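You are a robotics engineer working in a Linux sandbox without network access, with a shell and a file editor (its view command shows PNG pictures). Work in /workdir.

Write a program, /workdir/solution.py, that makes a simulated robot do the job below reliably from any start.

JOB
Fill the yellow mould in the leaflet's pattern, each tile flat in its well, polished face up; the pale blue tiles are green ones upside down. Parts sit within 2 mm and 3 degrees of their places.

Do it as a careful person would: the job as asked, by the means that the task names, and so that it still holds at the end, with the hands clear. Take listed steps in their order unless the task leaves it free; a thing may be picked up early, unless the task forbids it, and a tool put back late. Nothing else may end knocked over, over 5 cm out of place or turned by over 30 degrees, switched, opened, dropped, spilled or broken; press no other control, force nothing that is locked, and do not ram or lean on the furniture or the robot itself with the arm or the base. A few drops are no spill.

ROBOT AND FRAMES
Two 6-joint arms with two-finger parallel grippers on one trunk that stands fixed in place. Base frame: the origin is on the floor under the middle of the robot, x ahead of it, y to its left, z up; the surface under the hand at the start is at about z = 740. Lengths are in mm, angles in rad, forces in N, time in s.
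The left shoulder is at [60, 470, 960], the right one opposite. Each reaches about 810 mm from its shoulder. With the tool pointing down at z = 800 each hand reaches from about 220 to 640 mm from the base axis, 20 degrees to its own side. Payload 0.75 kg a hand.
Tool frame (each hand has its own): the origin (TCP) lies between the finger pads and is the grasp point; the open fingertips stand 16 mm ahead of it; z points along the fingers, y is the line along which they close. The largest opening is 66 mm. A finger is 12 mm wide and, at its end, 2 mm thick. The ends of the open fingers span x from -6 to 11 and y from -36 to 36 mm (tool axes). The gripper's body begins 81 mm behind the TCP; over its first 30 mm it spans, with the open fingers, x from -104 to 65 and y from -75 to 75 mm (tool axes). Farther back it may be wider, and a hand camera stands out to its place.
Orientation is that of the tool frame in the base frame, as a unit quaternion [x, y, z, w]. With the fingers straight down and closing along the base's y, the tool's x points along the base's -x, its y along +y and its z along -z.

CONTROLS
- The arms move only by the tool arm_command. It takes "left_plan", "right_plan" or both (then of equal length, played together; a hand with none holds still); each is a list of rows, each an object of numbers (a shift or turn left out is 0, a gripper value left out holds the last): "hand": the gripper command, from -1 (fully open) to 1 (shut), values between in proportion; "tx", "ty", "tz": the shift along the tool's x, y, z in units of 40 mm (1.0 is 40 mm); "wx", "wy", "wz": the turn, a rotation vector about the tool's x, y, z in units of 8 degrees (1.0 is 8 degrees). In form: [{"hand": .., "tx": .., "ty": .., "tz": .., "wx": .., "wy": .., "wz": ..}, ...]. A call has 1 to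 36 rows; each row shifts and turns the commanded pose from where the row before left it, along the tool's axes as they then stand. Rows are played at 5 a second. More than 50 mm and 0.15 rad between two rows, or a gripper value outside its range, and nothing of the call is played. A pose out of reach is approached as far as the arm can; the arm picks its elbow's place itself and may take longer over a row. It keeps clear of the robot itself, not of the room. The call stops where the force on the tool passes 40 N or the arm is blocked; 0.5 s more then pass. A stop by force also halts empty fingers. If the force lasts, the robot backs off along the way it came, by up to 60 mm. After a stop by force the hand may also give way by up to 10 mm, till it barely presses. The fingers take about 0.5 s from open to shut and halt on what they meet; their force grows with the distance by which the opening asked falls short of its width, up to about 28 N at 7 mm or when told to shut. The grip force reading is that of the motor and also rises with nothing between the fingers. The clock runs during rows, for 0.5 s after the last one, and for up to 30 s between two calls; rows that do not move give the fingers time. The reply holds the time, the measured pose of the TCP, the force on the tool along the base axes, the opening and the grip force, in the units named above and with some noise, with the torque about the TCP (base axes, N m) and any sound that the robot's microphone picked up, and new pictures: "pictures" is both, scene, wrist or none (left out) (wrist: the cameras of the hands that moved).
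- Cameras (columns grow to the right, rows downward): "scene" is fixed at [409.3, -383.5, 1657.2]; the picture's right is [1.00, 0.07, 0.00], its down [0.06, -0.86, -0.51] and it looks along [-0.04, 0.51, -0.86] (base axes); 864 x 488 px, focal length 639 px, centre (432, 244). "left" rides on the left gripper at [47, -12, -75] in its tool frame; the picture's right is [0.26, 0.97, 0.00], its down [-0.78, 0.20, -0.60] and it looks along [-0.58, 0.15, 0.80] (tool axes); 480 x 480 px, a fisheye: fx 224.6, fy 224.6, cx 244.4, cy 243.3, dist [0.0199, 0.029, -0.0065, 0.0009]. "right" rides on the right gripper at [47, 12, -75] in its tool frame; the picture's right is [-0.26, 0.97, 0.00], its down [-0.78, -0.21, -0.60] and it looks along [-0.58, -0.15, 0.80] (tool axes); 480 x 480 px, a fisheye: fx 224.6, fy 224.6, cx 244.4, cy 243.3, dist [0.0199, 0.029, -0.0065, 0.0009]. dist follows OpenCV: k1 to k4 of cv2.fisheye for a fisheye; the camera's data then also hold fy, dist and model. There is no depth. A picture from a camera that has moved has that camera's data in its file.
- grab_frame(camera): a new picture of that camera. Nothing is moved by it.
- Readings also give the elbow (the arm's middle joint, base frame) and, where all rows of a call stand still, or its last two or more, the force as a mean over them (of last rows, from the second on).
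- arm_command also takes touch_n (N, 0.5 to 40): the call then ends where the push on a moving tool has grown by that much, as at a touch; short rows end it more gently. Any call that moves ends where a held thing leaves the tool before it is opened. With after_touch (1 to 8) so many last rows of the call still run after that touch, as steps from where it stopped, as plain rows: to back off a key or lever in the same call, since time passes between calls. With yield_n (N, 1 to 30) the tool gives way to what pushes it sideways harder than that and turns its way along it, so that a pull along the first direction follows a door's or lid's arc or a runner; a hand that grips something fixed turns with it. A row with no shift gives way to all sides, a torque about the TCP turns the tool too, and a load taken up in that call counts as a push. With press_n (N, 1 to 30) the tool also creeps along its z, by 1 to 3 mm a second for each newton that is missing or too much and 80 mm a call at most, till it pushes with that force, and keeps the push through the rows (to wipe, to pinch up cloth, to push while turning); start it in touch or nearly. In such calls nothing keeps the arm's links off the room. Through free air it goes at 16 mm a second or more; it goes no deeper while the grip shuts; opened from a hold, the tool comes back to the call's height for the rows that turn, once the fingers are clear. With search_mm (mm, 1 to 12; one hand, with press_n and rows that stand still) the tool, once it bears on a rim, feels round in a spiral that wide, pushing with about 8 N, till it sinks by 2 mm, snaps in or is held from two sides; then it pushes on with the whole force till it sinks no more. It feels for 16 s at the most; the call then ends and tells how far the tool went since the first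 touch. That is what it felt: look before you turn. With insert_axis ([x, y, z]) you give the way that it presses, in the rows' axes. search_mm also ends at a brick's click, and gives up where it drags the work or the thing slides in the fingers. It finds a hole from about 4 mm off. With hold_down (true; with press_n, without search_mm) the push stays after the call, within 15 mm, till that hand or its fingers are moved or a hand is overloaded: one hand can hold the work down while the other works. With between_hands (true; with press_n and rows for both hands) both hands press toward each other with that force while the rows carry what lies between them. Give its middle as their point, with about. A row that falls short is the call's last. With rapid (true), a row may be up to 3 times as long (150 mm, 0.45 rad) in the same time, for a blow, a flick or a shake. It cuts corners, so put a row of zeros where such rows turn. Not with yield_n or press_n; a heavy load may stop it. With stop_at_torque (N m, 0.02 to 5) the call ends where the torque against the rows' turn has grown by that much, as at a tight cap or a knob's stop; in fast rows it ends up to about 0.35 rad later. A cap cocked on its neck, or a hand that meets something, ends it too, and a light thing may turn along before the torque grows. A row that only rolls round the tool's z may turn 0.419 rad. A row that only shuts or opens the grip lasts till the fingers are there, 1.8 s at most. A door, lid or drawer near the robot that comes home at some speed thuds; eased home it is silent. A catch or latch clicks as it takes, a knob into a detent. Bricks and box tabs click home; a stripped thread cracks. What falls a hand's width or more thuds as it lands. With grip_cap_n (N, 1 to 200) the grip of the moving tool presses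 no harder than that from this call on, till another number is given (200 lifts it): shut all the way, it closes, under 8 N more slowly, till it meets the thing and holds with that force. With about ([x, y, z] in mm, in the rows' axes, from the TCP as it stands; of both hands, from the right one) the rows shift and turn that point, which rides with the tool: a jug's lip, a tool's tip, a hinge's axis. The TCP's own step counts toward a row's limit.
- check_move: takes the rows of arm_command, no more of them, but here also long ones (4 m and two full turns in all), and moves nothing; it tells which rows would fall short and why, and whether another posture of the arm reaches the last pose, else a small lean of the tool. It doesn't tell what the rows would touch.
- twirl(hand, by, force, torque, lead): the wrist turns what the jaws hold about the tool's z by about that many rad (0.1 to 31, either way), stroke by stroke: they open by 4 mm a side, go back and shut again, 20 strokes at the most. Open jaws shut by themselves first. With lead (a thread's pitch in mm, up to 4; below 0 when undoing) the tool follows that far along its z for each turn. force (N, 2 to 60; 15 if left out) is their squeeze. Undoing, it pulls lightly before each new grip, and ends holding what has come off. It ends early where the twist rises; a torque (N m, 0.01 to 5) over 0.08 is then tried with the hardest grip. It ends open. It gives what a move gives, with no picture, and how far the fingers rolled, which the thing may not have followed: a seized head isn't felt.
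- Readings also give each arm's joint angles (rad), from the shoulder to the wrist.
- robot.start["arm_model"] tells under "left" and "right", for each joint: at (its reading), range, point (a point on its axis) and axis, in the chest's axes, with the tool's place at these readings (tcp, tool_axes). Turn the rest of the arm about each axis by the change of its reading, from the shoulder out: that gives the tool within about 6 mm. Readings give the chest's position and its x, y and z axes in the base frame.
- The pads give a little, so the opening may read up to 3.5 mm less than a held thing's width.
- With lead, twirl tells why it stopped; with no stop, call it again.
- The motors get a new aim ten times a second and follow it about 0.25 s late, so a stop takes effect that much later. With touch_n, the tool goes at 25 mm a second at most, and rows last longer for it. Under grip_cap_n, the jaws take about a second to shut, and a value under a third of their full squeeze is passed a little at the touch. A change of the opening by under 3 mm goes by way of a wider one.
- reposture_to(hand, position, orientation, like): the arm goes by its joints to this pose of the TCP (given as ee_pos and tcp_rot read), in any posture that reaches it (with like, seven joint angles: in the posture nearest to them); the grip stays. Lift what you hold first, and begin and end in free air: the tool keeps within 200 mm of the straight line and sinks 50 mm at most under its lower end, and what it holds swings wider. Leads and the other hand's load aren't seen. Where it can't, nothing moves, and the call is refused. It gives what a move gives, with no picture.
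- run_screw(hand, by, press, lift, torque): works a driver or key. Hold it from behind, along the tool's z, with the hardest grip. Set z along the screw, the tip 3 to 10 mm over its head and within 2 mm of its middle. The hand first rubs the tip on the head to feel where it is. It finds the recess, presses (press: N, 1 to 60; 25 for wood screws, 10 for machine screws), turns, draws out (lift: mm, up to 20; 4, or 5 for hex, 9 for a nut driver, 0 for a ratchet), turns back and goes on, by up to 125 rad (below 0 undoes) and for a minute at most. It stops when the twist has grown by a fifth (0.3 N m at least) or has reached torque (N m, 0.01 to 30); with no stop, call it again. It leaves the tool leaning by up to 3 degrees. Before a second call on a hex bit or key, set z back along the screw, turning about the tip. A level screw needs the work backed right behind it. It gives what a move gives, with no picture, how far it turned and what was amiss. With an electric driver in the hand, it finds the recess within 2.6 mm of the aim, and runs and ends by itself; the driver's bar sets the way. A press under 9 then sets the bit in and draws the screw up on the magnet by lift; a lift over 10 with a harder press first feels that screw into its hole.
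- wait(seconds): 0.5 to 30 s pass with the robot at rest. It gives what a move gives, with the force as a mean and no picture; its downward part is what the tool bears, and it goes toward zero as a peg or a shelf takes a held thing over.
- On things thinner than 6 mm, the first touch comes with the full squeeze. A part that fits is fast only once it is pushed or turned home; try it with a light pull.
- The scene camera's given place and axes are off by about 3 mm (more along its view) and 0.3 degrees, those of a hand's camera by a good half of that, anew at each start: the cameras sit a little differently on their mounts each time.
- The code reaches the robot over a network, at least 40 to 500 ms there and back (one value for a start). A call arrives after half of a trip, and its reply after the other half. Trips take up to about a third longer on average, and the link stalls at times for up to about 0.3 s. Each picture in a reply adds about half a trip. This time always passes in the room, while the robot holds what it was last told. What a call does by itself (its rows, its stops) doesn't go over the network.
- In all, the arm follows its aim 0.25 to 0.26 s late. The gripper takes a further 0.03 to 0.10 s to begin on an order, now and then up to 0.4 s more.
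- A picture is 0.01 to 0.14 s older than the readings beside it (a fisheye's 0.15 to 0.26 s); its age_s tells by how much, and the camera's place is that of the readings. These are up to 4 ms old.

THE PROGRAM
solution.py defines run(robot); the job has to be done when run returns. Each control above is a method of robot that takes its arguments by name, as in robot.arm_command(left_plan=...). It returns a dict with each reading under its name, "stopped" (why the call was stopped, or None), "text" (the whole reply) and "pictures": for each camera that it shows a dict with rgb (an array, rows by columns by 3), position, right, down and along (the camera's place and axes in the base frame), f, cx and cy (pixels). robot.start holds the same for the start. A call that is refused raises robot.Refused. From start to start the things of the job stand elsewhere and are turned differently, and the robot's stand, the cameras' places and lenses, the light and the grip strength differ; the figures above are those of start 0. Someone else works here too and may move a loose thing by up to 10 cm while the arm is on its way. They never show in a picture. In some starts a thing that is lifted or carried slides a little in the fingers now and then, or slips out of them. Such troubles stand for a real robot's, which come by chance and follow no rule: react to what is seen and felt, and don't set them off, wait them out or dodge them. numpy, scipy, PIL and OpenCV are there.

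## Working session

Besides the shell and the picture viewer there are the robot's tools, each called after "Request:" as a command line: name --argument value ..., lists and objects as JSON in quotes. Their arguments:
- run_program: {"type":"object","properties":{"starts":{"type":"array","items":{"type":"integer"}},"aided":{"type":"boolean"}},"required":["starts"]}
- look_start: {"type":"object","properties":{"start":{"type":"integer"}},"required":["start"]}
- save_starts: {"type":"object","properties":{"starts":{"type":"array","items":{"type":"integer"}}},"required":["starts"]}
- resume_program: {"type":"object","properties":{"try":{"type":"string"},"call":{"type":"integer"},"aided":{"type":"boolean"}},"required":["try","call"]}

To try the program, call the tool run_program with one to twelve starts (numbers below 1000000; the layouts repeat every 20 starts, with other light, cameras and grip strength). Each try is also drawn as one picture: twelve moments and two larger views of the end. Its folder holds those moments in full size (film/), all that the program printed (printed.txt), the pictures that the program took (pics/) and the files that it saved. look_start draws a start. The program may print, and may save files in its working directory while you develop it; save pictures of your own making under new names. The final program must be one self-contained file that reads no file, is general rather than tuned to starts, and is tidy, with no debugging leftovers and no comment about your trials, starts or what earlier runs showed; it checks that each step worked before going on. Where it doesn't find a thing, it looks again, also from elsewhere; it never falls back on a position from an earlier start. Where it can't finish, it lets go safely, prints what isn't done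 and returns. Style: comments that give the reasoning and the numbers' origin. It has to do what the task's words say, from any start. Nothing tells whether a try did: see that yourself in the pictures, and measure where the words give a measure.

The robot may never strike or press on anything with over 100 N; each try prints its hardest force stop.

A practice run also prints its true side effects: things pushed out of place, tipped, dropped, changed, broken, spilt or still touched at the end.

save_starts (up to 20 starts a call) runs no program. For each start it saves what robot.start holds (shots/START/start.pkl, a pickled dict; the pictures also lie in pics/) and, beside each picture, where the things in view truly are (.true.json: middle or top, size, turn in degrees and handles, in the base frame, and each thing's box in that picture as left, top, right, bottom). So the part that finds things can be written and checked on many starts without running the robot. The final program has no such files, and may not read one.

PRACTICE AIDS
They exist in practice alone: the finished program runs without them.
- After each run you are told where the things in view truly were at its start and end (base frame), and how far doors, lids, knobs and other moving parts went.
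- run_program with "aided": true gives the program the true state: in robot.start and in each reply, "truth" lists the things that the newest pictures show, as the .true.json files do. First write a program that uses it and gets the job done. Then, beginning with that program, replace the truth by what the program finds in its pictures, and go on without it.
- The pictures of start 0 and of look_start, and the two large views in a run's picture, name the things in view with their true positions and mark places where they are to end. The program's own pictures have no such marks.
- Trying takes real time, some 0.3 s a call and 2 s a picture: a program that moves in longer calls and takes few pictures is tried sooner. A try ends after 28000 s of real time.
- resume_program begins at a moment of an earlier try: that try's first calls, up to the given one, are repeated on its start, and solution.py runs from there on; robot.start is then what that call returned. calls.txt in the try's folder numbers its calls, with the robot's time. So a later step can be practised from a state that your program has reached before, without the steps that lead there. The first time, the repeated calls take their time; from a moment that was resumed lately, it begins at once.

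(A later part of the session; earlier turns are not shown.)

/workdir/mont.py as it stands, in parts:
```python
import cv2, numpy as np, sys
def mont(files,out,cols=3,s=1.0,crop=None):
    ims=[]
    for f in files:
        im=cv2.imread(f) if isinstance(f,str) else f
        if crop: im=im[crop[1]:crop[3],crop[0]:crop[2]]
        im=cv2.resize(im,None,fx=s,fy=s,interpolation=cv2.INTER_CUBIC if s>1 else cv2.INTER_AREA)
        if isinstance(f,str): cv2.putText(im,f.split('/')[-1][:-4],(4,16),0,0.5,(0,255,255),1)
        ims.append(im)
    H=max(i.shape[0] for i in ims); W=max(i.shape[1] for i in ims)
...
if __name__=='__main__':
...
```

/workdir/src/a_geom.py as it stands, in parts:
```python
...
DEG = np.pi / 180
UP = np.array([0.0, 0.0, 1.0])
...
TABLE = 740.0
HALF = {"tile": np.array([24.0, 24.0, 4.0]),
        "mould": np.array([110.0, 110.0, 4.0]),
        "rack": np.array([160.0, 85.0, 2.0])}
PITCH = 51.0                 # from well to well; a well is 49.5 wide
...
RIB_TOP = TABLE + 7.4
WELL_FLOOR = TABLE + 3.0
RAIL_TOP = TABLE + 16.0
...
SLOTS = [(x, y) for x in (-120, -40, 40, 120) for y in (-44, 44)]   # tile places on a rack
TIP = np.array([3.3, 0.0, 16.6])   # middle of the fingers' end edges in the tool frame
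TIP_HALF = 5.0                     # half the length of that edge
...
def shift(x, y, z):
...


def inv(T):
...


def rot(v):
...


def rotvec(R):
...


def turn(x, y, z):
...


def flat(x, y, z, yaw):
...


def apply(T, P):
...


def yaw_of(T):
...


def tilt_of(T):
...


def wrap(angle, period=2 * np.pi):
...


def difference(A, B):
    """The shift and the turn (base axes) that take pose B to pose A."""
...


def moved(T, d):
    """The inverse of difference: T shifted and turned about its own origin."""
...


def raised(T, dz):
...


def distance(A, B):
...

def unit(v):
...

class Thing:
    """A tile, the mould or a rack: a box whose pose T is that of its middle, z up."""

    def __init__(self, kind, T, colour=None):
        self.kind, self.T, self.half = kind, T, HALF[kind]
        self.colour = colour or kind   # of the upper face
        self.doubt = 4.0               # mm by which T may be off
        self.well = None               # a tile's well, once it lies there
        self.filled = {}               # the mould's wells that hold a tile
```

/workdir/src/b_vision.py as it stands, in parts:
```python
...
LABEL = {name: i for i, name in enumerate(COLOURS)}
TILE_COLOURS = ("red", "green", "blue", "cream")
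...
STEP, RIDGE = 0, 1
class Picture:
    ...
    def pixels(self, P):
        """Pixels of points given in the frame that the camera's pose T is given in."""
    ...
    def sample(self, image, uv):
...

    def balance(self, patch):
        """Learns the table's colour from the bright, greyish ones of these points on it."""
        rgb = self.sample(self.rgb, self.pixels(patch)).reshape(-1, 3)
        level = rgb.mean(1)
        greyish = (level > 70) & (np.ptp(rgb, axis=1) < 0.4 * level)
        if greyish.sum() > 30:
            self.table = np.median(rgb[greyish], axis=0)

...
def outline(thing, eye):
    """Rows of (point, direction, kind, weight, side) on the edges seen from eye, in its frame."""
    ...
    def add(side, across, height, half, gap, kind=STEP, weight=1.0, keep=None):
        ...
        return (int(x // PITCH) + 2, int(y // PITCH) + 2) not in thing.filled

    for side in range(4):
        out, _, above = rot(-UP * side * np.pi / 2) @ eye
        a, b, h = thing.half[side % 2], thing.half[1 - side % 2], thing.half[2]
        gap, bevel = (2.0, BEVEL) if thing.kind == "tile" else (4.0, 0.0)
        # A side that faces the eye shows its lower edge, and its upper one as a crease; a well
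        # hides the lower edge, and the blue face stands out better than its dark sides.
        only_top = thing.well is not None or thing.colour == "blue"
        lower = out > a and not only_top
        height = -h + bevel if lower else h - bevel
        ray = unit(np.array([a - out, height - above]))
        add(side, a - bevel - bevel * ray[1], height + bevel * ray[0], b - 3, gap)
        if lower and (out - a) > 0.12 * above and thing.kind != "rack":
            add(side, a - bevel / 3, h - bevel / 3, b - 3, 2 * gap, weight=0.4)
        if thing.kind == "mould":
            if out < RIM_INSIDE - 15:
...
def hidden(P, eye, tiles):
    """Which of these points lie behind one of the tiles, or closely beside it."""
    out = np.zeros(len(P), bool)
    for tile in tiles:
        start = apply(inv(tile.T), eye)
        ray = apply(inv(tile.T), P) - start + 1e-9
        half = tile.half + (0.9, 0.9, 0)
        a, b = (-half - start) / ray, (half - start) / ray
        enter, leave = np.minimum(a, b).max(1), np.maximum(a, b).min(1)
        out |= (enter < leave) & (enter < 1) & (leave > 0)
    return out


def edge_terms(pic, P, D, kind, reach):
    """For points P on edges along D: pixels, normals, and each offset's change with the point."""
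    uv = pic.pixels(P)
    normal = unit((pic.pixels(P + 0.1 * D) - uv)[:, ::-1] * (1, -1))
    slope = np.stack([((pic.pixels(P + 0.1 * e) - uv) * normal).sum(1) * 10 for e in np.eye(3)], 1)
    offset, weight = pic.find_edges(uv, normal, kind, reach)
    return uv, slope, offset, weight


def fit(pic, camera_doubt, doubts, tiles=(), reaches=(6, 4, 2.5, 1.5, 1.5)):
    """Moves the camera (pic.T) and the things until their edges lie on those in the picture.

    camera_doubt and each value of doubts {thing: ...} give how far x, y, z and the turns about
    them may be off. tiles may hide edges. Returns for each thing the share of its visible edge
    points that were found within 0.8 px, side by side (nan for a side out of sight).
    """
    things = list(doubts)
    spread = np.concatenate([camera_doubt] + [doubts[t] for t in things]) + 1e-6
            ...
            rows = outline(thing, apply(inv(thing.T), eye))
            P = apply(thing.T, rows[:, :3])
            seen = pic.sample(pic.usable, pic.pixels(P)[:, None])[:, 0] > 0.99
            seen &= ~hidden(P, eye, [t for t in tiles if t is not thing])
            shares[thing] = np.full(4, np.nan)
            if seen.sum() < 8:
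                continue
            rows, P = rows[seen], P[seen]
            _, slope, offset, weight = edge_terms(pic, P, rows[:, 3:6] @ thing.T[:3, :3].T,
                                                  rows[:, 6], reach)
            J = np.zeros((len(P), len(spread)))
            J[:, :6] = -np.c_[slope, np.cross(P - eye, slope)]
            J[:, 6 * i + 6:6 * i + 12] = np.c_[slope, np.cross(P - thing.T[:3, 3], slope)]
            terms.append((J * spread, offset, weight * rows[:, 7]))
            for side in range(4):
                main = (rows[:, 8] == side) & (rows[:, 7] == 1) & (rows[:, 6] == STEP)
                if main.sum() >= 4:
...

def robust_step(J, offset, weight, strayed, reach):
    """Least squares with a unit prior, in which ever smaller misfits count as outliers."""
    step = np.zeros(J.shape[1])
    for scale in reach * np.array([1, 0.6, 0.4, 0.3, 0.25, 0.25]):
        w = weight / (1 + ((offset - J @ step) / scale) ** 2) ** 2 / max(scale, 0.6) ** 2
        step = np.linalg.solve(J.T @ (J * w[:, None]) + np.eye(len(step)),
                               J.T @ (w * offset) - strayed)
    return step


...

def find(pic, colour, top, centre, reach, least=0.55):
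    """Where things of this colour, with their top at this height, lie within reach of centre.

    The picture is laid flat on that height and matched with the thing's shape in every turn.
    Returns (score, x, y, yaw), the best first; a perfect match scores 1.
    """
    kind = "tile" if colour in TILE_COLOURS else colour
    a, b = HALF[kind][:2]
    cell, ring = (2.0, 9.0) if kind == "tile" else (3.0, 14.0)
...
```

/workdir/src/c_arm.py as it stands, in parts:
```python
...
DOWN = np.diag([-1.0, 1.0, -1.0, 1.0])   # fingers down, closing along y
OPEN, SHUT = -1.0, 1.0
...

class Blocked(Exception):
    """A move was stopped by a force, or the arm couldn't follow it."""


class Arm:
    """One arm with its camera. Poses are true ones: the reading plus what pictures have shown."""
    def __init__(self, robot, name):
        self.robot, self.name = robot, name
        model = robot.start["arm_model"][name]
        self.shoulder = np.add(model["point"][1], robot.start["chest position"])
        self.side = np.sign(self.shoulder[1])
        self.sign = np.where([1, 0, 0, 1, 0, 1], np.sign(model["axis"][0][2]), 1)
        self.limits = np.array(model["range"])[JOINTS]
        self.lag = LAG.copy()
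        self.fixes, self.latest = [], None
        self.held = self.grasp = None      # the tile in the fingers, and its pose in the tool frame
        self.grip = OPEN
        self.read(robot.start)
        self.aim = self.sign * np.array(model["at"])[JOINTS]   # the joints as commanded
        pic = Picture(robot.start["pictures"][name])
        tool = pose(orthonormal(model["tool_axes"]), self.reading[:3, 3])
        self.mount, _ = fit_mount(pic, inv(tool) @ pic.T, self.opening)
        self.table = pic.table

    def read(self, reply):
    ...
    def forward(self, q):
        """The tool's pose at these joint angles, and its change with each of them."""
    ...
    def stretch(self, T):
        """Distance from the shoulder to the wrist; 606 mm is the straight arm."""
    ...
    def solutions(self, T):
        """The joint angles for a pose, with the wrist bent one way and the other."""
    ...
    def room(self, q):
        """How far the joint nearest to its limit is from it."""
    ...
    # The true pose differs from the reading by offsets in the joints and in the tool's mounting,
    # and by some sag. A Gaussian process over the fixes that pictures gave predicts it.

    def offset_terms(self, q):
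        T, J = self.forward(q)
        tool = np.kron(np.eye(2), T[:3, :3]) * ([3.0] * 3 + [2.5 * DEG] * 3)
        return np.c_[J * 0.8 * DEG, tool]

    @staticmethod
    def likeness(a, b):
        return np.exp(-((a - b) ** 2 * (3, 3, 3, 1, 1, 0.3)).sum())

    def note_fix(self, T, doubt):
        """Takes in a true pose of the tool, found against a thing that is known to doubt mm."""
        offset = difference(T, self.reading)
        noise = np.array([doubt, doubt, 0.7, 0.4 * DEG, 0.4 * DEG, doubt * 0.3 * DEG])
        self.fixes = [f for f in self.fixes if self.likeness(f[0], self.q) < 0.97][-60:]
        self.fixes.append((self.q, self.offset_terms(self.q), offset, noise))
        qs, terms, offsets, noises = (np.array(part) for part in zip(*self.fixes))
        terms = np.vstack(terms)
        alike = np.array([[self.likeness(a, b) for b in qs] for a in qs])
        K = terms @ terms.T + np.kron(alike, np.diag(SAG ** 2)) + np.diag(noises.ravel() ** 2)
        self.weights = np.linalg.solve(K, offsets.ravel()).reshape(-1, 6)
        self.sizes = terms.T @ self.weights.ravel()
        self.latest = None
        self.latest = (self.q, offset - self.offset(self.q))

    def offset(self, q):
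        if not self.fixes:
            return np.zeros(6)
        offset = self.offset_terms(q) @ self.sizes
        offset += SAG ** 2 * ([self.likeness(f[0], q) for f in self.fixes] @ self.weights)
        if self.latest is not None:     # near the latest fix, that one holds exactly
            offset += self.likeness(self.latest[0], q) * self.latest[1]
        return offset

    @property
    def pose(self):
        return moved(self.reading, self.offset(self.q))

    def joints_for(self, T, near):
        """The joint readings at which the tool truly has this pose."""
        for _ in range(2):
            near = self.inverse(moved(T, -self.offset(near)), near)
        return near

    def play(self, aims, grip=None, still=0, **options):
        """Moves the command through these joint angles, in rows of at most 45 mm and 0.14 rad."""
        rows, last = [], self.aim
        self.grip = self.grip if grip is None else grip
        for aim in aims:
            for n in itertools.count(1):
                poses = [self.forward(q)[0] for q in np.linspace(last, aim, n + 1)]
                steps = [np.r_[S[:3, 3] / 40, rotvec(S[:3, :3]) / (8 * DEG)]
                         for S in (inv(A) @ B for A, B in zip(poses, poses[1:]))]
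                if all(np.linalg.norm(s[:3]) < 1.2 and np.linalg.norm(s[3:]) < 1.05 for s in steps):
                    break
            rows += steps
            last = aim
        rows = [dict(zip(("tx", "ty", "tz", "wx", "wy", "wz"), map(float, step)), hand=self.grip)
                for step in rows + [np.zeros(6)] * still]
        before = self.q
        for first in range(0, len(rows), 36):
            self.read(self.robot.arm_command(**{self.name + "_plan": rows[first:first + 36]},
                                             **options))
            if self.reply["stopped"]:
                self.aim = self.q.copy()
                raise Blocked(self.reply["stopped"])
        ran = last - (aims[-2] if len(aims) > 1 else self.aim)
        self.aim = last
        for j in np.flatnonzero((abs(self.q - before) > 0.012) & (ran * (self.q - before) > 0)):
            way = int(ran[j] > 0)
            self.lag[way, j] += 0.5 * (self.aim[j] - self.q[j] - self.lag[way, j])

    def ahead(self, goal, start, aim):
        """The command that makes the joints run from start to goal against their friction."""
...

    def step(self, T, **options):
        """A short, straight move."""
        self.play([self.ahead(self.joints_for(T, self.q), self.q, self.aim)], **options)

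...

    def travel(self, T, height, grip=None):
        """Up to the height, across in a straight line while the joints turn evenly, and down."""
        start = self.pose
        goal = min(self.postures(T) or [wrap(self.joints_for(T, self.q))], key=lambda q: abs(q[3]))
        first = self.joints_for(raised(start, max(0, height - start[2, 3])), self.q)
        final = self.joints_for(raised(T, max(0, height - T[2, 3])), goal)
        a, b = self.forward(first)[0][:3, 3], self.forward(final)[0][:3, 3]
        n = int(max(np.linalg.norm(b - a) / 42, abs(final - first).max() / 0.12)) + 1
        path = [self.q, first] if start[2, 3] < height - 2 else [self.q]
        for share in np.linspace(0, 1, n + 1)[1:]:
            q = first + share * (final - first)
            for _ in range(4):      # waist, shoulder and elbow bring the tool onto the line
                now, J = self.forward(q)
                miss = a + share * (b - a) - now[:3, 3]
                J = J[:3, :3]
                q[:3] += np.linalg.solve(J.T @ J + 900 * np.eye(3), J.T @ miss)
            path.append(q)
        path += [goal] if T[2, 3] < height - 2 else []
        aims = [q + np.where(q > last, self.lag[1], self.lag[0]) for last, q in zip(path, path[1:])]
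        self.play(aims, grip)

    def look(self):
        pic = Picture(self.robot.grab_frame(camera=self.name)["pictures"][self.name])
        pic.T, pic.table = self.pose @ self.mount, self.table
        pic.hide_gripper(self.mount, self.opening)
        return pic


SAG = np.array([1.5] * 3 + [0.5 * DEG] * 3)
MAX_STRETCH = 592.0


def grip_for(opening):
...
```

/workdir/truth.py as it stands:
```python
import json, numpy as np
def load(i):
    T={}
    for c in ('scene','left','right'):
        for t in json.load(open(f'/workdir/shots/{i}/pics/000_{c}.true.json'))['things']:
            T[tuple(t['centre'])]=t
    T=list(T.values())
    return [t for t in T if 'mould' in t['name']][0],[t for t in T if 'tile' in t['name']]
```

View /workdir/v/a.png

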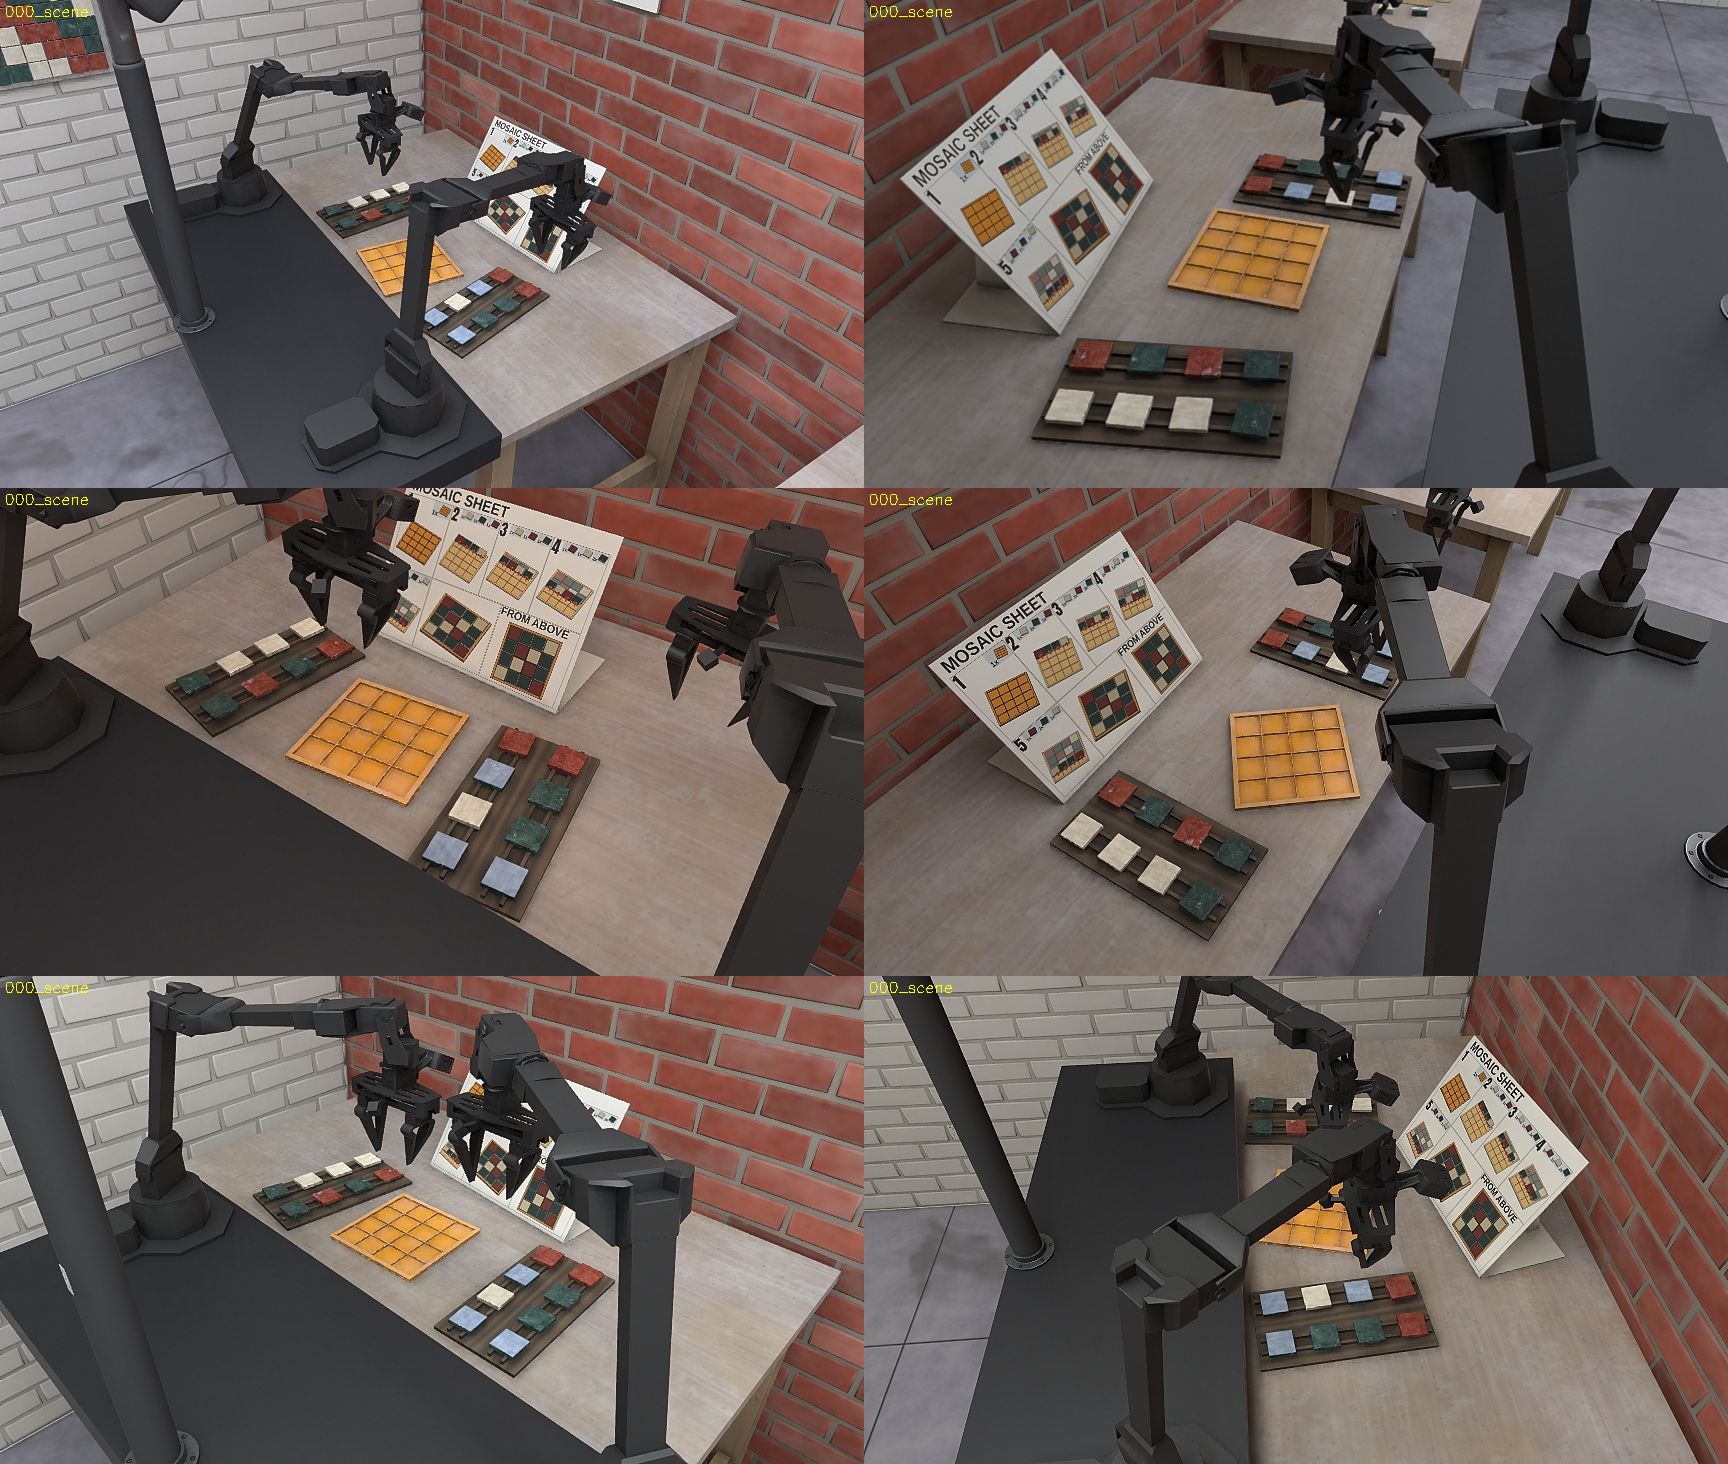

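```bash
cd /workdir && python3 - <<'EOF'
import re
a=open('src/a_geom.py').read()
a=a.replace('"rack": np.array([160.0, 85.0, 2.0])','"rack": np.array([161.0, 85.5, 3.0])')
a=a[:a.index('class Thing:')]+'''def squared(T, like):
    """T turned about its own z by the quarter turns that bring it nearest to the pose like."""
    off = yaw_of(inv(like) @ T)
    return T @ turn(0, 0, wrap(off, np.pi / 2) - off)


class Trouble(Exception):
    """Something isn't as expected: the step is given up and the table is looked over again."""


class Thing:
    """A tile, the mould or a rack: a box whose pose T is that of its middle, z up."""

    def __init__(self, colour, T):
        self.colour, self.T = colour, T       # of a tile, the colour of its upper face
        self.kind = colour if colour in HALF else "tile"
        self.half = HALF[self.kind]
        self.level = T[2, 3]                  # height of its middle if it lies flat, else None
        self.filled = {}                      # the mould's wells that hold a tile
        self.in_well = False

    def corners(self):
        return apply(self.T, np.array(list(itertools.product((-1, 1), repeat=3))) * self.half)

    def outside(self, P):
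        """How far these points lie beside its outline, seen from above; below 0 within it."""
        local = (np.asarray(P)[..., :2] - self.T[:2, 3]) @ rot(UP * yaw_of(self.T))[:2, :2]
        return (abs(local) - self.half[:2]).max(-1)
'''
open('src/a_geom.py','w').write(a)

b=open('src/b_vision.py').read()
b=b.replace('only_top = thing.well is not None or','only_top = thing.in_well or')
i,j=b.index('def fit(pic'),b.index('def robust_step')
b=b[:i]+'''def fit(pic, thing, doubt, tiles=(), reaches=(6, 4, 2.5, 1.5, 1.5)):
    """Moves the thing until its edges lie on those in the picture, searching reaches px far.

    doubt gives how far its x, y, z and the turns about them may be off; tiles may hide edges.
    Returns the share of its visible edge points that were found within 0.8 px, side by side
    (nan for a side out of sight).
    """
    eye, before, spread = pic.T[:3, 3], thing.T, np.asarray(doubt) + 1e-6
    for reach in reaches:
        rows = outline(thing, apply(inv(thing.T), eye))
        P = apply(thing.T, rows[:, :3])
        seen = pic.sample(pic.usable, pic.pixels(P)[:, None])[:, 0] > 0.99
        seen &= ~hidden(P, eye, tiles + [placed(thing, well) for well in thing.filled])
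        if seen.sum() < 12:
            return np.full(4, np.nan)
        rows, P = rows[seen], P[seen]
        slope, offset, weight = edge_terms(pic, P, rows[:, 3:6] @ thing.T[:3, :3].T, rows[:, 6], reach)
        J = np.c_[slope, np.cross(P - thing.T[:3, 3], slope)] * spread
        strayed = difference(thing.T, before) / spread
        step = robust_step(J, offset, weight * rows[:, 7], strayed, reach)
        thing.T = moved(thing.T, step * spread)
    found = (weight > 0) & (abs(offset - J @ step) < 0.8)
    sides = [(rows[:, 8] == side) & (rows[:, 7] == 1) & (rows[:, 6] == STEP) for side in range(4)]
    return np.array([found[side].mean() if side.sum() >= 5 else np.nan for side in sides])


def placed(mould, well):
    """The pose of a tile that lies in this well; wells count along the mould's x and y."""
    return mould.T @ shift(*(np.array(well) - 1.5) * PITCH, WELL_FLOOR - TABLE)


'''+b[j:]
b=b.replace('tiles=(), reaches','tiles, reaches')
b=b.replace('''    return uv, slope, offset, weight''','''    return slope, offset, weight''').replace('_, slope, offset, weight = edge_terms','slope, offset, weight = edge_terms')
b=b.replace('"""For points P on edges along D: pixels, normals, and each offset\'s change with the point."""','"""For points P on edges along D: px per mm of shift, the px to the edge seen, its weight."""')
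b=b.replace('''    """Which of these points lie behind one of the tiles, or closely beside it."""''','''    """Which of these points lie behind a tile at one of these poses, or closely beside it."""''')
b=b.replace('''    for tile in tiles:
        start = apply(inv(tile.T), eye)
        ray = apply(inv(tile.T), P) - start + 1e-9
        half = tile.half + (0.9, 0.9, 0)''','''    half = HALF["tile"] + (0.9, 0.9, 0)
    for T in tiles:
        start = apply(inv(T), eye)
        ray = apply(inv(T), P) - start + 1e-9''')
b=b[:b.index('def find(pic')]+'''def find(pic, colour, around, reach, least):
    """Poses of things of this colour within reach of the pose around, and in its plane.

    The picture is laid flat on the things' top and matched with their shape in every turn.
    Returns (score, pose), the best first; a perfect match scores 1.
    """
    kind = colour if colour in HALF else "tile"
    a, b, top = HALF[kind]
    cell, ring = (2.0, 9.0) if kind == "tile" else (3.0, 14.0)
    n = int((np.hypot(a, b) + ring) / cell) + 1
    x, y = (cell * np.arange(-m, m + 1) for m in (np.broadcast_to(reach, 2) // cell).astype(int) + n)
    labels = pic.labels(apply(around, np.stack(np.broadcast_arrays(x, y[:, None], top), axis=-1)))
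    unseen = (labels < 0) | (labels == LABEL["robot"])
    own = labels == LABEL[colour]
    # A large thing has to stand on the table; what lies around a tile is merely not tile.
    other = ~own & ~unseen if kind == "tile" else np.isin(labels, (LABEL["table"], LABEL["cream"]))
    inside = np.where(unseen, 0.25, np.where(own, 1, -0.5)).astype(np.float32)
    outside = np.where(unseen, 0.4, np.where(other, 1, -1.0 * own)).astype(np.float32)
    gx, gy = np.meshgrid(*[cell * np.arange(-n, n + 1)] * 2)
    yaws = np.arange(-90, 90, 2) if a != b else np.arange(-45, 45, 5 if kind == "tile" else 2)
    scores = []
    for yaw in yaws * DEG:
        u, v = gx * np.cos(yaw) + gy * np.sin(yaw), gy * np.cos(yaw) - gx * np.sin(yaw)
        out = np.maximum(abs(u) - a, abs(v) - b)
        body = (out < -1) & ((out > -10) | (kind == "tile"))
        beside = (out > 2) & (out < ring)
        scores.append(sum(cv2.matchTemplate(image, (part / part.sum()).astype(np.float32),
                                            cv2.TM_CCORR) * share
                          for image, part, share in ((inside, body, 0.6), (outside, beside, 0.4))))
    best, which = np.max(scores, axis=0), np.argmax(scores, axis=0)
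    found = []
    while best.max() > least:
        row, col = np.unravel_index(best.argmax(), best.shape)
        spot = flat(x[col + n], y[row + n], 0, yaws[which[row, col]] * DEG)
        found.append((float(best[row, col]), around @ spot))
        cv2.circle(best, (int(col), int(row)), int(1.5 * a / cell), -1, -1)
    return found
'''
b=b.replace('''    def balance(self, patch):
        """Learns the table's colour from the bright, greyish ones of these points on it."""
        rgb = self.sample(self.rgb, self.pixels(patch)).reshape(-1, 3)
''','''    def hide(self, thing):
        corners = thing.corners()
        edges = np.vstack([np.linspace(a, b, 6) for a, b in itertools.combinations(corners, 2)])
        hull = cv2.convexHull(np.round(self.pixels(edges)).astype(np.int32))
        cv2.fillConvexPoly(self.usable, hull, 0)
        cv2.polylines(self.usable, [hull], True, 0, 5)

    def balance(self):
        """Learns the table's colour from the bright, greyish spots in the middle of its top."""
        patch = np.broadcast_arrays(np.arange(330, 660, 6), np.arange(-330, 560, 6)[:, None], TABLE)
        rgb = self.sample(self.rgb, self.pixels(np.stack(patch, axis=-1))).reshape(-1, 3)
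''')
open('src/b_vision.py','w').write(b)

c=open('src/c_arm.py').read()
c=c.replace('''class Blocked(Exception):
    """A move was stopped by a force, or the arm couldn't follow it."""


''','''SAG = np.array([1.5] * 3 + [0.5 * DEG] * 3)   # how much the true pose strays from place to place
MAX_STRETCH = 588.0   # leaves 18 mm of the straight arm's length for corrections
# The gripper's body in the tool frame, and the robot's own platform in front of the table.
BODY = np.array(list(itertools.product((-104, 65), (-75, 75), (-81, -111))), float)
PLATFORM_FRONT, PLATFORM_TOP = 170.0, 833.0


def grip_for(opening):
    return 1 - opening / 33.1


''')
c=c[:c.index('\n\nSAG = np.array([1.5] * 3 + [0.5 * DEG] * 3)\nMAX')]
c=c.replace('raise Blocked(','raise Trouble(')
i,j=c.index('    @staticmethod'),c.index('    @property')
c=c[:i]+'''    @staticmethod
    def likeness(a, b):
        return np.exp(-((a - b) ** 2 * (3, 3, 3, 1, 1, 0.3)).sum(-1))

    def note_fix(self, T, noise):
        """Takes in a true pose of the tool, whose six parts are known to within noise."""
        offset = difference(T, self.reading)
        self.fixes = [fix for fix in self.fixes
                      if self.likeness(fix[0], self.q) < 0.95 or np.any(fix[3] < noise)]
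        self.fixes.append((self.q, self.offset_terms(self.q), offset, noise))
        qs, terms, offsets, noises = (np.array(part) for part in zip(*self.fixes))
        terms = np.vstack(terms)
        K = terms @ terms.T + np.kron(self.likeness(qs[:, None], qs), np.diag(SAG ** 2))
        weights = np.linalg.solve(K + np.diag(noises.ravel() ** 2), offsets.ravel())
        self.model = qs, weights.reshape(-1, 6) * SAG ** 2, terms.T @ weights
        self.latest = self.q, np.zeros(6)
        self.latest = self.q, offset - self.offset(self.q)   # near this fix, it holds exactly

    def offset(self, q):
        if not self.fixes:
            return np.zeros(6)
        qs, sags, sizes = self.model
        return (self.offset_terms(q) @ sizes + self.likeness(qs, q) @ sags
                + self.likeness(self.latest[0], q) * self.latest[1])

'''+c[j:]
c=c.replace('self.fixes, self.latest = [], None','self.fixes, self.model, self.latest = [], None, None')
c=c.replace('def play(self, aims, grip=None, still=0, **options):','def play(self, aims, grip=None, still=2):')
c=c.replace('''            self.read(self.robot.arm_command(**{self.name + "_plan": rows[first:first + 36]},
                                             **options))''','''            self.read(self.robot.arm_command(**{self.name + "_plan": rows[first:first + 36]}))''')
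i,j=c.index('    def step('),c.index('    def travel(')
c=c[:i]+'''    def step(self, T):
        """A short, straight move."""
        self.play([self.ahead(self.joints_for(T, self.q), self.q, self.aim)])

    def settle(self, T, within, axes, tries=4):
        """Steps to T until it is within so many mm along these three axes, and so many degrees."""
        for _ in range(tries):
            self.step(T)
            miss = difference(T, self.pose)
            if np.all(np.r_[abs(miss[:3] @ axes), np.linalg.norm(miss[3:]) / DEG] < within):
                break

    def posture(self, T):
        """The joint angles that give this true pose with room to spare, or None."""
        body = apply(T, BODY)
        floor = np.where(body[:, 0] < PLATFORM_FRONT + 20, PLATFORM_TOP, RAIL_TOP + 8) + 15
        if self.stretch(T) > MAX_STRETCH + 25 or np.any(body[:, 2] < floor):
            return None
        q = wrap(self.joints_for(T, min(self.solutions(T), key=lambda q: abs(q[3]))))
        roomy = self.room(q) > 0.15 and abs(q[4]) > 0.25   # a straight wrist swings wildly
        return q if roomy and self.stretch(self.forward(q)[0]) < MAX_STRETCH else None

    def effort(self, *poses):
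        """A measure of how awkward these poses are; infinite if one is out of reach."""
        postures = [self.posture(T) for T in poses]
        if any(q is None for q in postures):
            return np.inf
        return max(abs(q[5]) + abs(q[3]) + 5 * max(0, 0.9 - q[2]) for q in postures)

'''+c[j:]
c=c.replace('''        start = self.pose
        goal = min(self.postures(T) or [wrap(self.joints_for(T, self.q))], key=lambda q: abs(q[3]))
''','''        start, goal = self.pose, self.posture(T)
        if goal is None:
            raise Trouble("out of reach")
''')
c=c.replace('''        pic = Picture(self.robot.grab_frame(camera=self.name)["pictures"][self.name])
''','''        self.read(self.robot.grab_frame(camera=self.name))
        pic = Picture(self.reply["pictures"][self.name])
''')
open('src/c_arm.py','w').write(c.rstrip('\n')+'\n')
EOF
cat > src/d_bench.py <<'EOF'


# ---------------------------------------------------------------- what lies on the table

WORK_MIDDLE, WORK_REACH = (450.0, 100.0), (270.0, 600.0)   # the part of the table that is searched
VIEW_HEIGHT = 930.0     # from here a hand camera shows a whole rack between the open fingers
CARRY_HEIGHT = 808.0    # a carried tile clears those on the racks by 20 mm
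WELLS = [(i, j) for i in (3, 2, 1, 0) for j in range(4)]   # the leaflet's order: far row first


def doubts(sideways, height, tilt, yaw):
    return np.array([sideways, sideways, height, tilt * DEG, tilt * DEG, yaw * DEG])


def quality(shares):
    """One number for a fit: 1 if all edges were found, 0 if too few sides are in sight."""
    seen = shares[~np.isnan(shares)]
    return 0.0 if len(seen) < 3 else (seen.mean() + seen.min()) / 2 - 0.1 * (len(seen) < 4)


def shows_colour(pic, tile, colour):
    """The share of the tile's visible upper face that has this colour."""
    grid = np.linspace(-19, 19, 9)
    labels = pic.labels(apply(tile.T, np.stack(np.broadcast_arrays(grid, grid[:, None], 4.0), -1)))
    return (labels == LABEL[colour]).sum() / max((labels >= 0).sum(), 20)


class Bench:
    """The two arms and the map of the table, which every picture brings up to date."""

    def __init__(self, robot):
        self.robot = robot
        self.arms = self.left, self.right = Arm(robot, "left"), Arm(robot, "right")
        self.mould, self.racks, self.loose = None, [], []
        self.charted = []     # things whose place the fixed camera gave, and that still lie there
        self.parked = set()

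    def other(self, arm):
        return self.right if arm is self.left else self.left

    def park(self, arm):
        if arm not in self.parked:
            arm.travel(shift(290, 440 * arm.side, 900) @ DOWN, 900)
            self.parked.add(arm)

    def go(self, arm, T, grip=None):
        """Takes one hand to a pose over the table, with the other one out of its way."""
        self.park(self.other(arm))
        self.parked.discard(arm)
        arm.travel(T, CARRY_HEIGHT, grip)

    def view(self, arm, x, y, height=VIEW_HEIGHT):
        """Looks down on this spot, or toward it from as near as the arm gets."""
        T = shift(x, y, height) @ DOWN
        while arm.stretch(T) > MAX_STRETCH - 25:
            T[:2, 3] += 5 * unit(arm.shoulder[:2] - T[:2, 3])
        self.go(arm, T, OPEN)
        pic = arm.look()
        if not arm.fixes:
            pic.balance()
            arm.table = pic.table
        return pic

    def match(self, pic, thing, doubt, reach=0):
        """Finds the thing in the picture, up to reach mm from where it was. Returns the quality."""
        before, guesses = thing.T, [thing.T]
        tiles = [tile.T for tile in self.loose if tile is not thing]
        if reach:
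            hits = find(pic, thing.colour, before, reach, 0.4)[:4]
            hits.sort(key=lambda hit: distance(hit[1], before) / 400 - hit[0])
            guesses = [T for _, T in hits]
        best = 0, before
        for guess in guesses:
            for reaches in ((5, 3, 2, 1.5, 1.5), (10, 7, 4, 2.5, 1.5, 1.5)):
                thing.T = guess
                score = quality(fit(pic, thing, doubt, tiles, reaches))
                if score > best[0] and (thing.kind != "tile" or
                                        shows_colour(pic, thing, thing.colour) > 0.4):
                    best = score, thing.T
                if best[0] > 0.85:
                    break
            if best[0] > 0.6:
                break
        thing.T = best[1] if best[0] > 0.5 else before
        return best[0]

    def sight(self, arm, thing, reach=0, pic=None):
        """Measures the thing, and the tile in the hand, with the hand's camera.

        As the thing's height and level are known, the picture also corrects those of the hand.
        """
        pic = pic or arm.look()
        if arm.held:
            self.check_held(arm, pic)
        before = thing.T
        if thing.level is None:
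            doubt = doubts(6, 6, 6, 5) if reach else doubts(2, 2, 1.5, 2)
        else:
            doubt = doubts(6, 4, 1.5 if arm.fixes else 4, 4) if reach else doubts(2, 1.5, 0.4, 1.5)
        if all(self.match(pic, thing, doubt, r) <= 0.5 for r in dict.fromkeys((reach, reach + 110))):
            raise Trouble(f"the {thing.colour} {thing.kind} isn't seen")
        if thing.level is not None:
            true = flat(*thing.T[:2, 3], thing.level, yaw_of(thing.T))
            noise = doubts(500, 1, 1, 90) if thing.kind == "tile" else doubts(500, 0.5, 0.3, 90)
            if thing in self.charted and distance(thing.T, before) < 30:
                true, noise = before, doubts(3, 0.5, 0.3, 0.7)
            pic.T = true @ inv(thing.T) @ pic.T
            thing.T = true
            arm.note_fix(pic.T @ inv(arm.mount), noise)
        if arm.held:
            arm.held.T = arm.pose @ arm.grasp
        return pic

    def check_held(self, arm, pic):
        """Measures how the tile sits in the fingers, where it may have slid."""
        tile = arm.held
        tile.T = arm.pose @ arm.grasp
        if not 44 < arm.opening < 50:
            raise Trouble("the tile has left the fingers")
        if all(self.match(pic, tile, doubt, reach) <= 0.5 for doubt, reach in
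               ((doubts(1.5, 1.5, 1.5, 1), 0), (doubts(5, 5, 8, 5), 0), (doubts(5, 5, 8, 5), 20))):
            raise Trouble("the tile in the fingers isn't seen")
        arm.grasp = inv(arm.pose) @ tile.T
        pic.hide(tile)

    def chart(self, pic):
        """Looks for those of the mould and the racks that haven't been found yet."""
        for kind, wanted in (("mould", 1), ("rack", 2)):
            known = self.racks if kind == "rack" else [self.mould] * (self.mould is not None)
            middle = flat(*WORK_MIDDLE, TABLE + HALF[kind][2], 0)
            for _, T in find(pic, kind, middle, WORK_REACH, 0.45)[:3] if len(known) < wanted else ():
                thing = Thing(kind, T)
                doubt = doubts(8, 0, 0, 3) if pic.dist is None else doubts(12, 10, 4, 4)
                if (len(known) < wanted and all(distance(T, k.T) > 200 for k in known)
                        and self.match(pic, thing, doubt) > 0.55):
                    thing.T = flat(*thing.T[:2, 3], thing.level, yaw_of(thing.T))
                    known.append(thing)
                    self.mould = thing if kind == "mould" else self.mould
                    self.charted += [thing] * (pic.dist is None)

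    def first_map(self):
        pic = Picture(self.robot.start["pictures"]["scene"])
        pic.balance()
        self.chart(pic)
        for x, y in itertools.product((450, 330), (130, 420, -130)):
            if self.mould and len(self.racks) == 2:
                break
            self.chart(self.view(self.left if y > 0 else self.right, x, y, 1000))
        if not self.mould:
            raise Trouble("the mould isn't found")

    def support(self, T):
        """The height of the middle of a tile that lies flat here, or None if it can't lie flat."""
        corners = apply(T, [(x, y, 0) for x in (-22, 22) for y in (-22, 22)])
        for rack in self.racks:
            x, y, _ = apply(inv(rack.T), T[:3, 3])
            if abs(x) < 145 and abs(abs(y) - SLOTS[0][1] * -1) < 13:
                return RAIL_TOP + 4
        if all(thing.outside(corners).min() > 0 for thing in self.racks + [self.mould]):
            return TABLE + 4
        return None

    def scan(self, pic, x, y, reach=230):
        """The tiles outside the wells that this picture shows around a spot, with scores."""
        eye, found = pic.T[:3, 3], []
        for colour in TILE_COLOURS:
            for score, T in find(pic, colour, flat(x, y, RAIL_TOP, 0), reach, 0.55)[:10]:
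                def at(height):
                    along = (height - eye[2]) / (T[2, 3] - eye[2])
                    return pose(T[:3, :3], eye + along * (T[:3, 3] - eye))

                if any(distance(at(WELL_FLOOR + 4), placed(self.mould, well)) < 9 and
                       seated.colour == colour for well, seated in self.mould.filled.items()):
                    continue
                levels = [h for h in (RAIL_TOP + 4, TABLE + 4) if self.support(at(h)) == h]
                tile = Thing(colour, at(levels[0] if levels else RIB_TOP + 6))
                tile.level = levels[0] if levels else None
                guess = tile.T
                score += self.match(pic, tile, doubts(3, 2, 1, 4) if levels else doubts(4, 5, 8, 6))
                if levels:
                    tile.T = flat(*tile.T[:2, 3], tile.level, yaw_of(tile.T))
                if np.all(abs(guess[:2, 3] - WORK_MIDDLE) < WORK_REACH):
                    found.append((score, tile))
        return found

    def survey(self):
        """Looks the table over from above, from more places as long as tiles are missing."""
        wanted = len(WELLS) - len(self.mould.filled)
        spots = [(self.mould, self.mould.T[:2, 3])] + [(rack, rack.T[:2, 3]) for rack in self.racks]
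        spots += [(None, xy) for xy in itertools.product((330, 560), (-300, -60, 180, 420, 620))]
        self.loose, found = [], []
        for thing, (x, y) in spots:
            if thing is None and len(self.loose) >= wanted:
                break
            arm = self.left if y > 0 or thing is self.mould else self.right
            pic = self.view(arm, x, y)
            if thing:
                self.sight(arm, thing, 60, pic)
            found += self.scan(pic, x, y)
            self.loose = []
            for score, tile in sorted(found, key=lambda hit: -hit[0]):
                if score > 1.25 and all(distance(tile.T, known.T) > 30 for known in self.loose):
                    self.loose.append(tile)
        self.charted = []
EOF
cat > src/e_job.py <<'EOF'


# ---------------------------------------------------------------- handling the tiles

GRIP_DEPTH = 4.5    # of the fingertips below a tile's top: they don't fit between seated tiles
HOVER = 30.0        # above a tile, for the picture that the grasp is aimed by
PICK_OPENING = 62.0
LEANS = sorted(np.arange(-40, 36, 5) * DEG, key=abs)   # a leaning hand reaches farther

# A well has 0.75 mm of play, about what the arm scatters by. So the tile goes in tilted, with
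# its lowest corner toward the wells that are still empty: that corner dips into the well, slides
# up to its walls, and the tile drops flat when it is let go.
LOW = np.array([-1.0, 1.0])
LOW_CORNER = np.r_[24 * LOW, -4.0]
TILT = turn(*np.cross(UP, unit(np.r_[LOW, 0])) * 6 * DEG)
ABOVE_RIBS, IN_WELL = 2.8, -2.2      # heights of that corner over the ribs


def grasp_pose(T, side, lean, above=0.0):
    """The tool's pose for gripping a tile at T; a leaning fingertip has one corner lower."""
    depth = GRIP_DEPTH - 2.5 * abs(np.sin(lean)) - above
    return (T @ shift(0, 0, 4 - depth) @ turn(0, 0, side * np.pi / 2) @ DOWN
            @ turn(0, lean, 0) @ shift(*-TIP))


def entry(mould, well, sideways, height):
    """The tilted tile with its low corner so far toward the well's corner, and over the ribs."""
    corner = np.r_[LOW * (24 + np.asarray(sideways)), RIB_TOP + height - WELL_FLOOR - 4]
    return placed(mould, well) @ shift(*corner) @ TILT @ shift(*-LOW_CORNER)


class Job(Bench):
    def obstacles(self, P, ignore):
        """The height of what the map has at these points."""
        height = np.full(len(P), TABLE)
        seated = [Thing("green", placed(self.mould, well)) for well in self.mould.filled]
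        for thing in self.racks + [self.mould] + seated + self.loose:
            if thing is not ignore:
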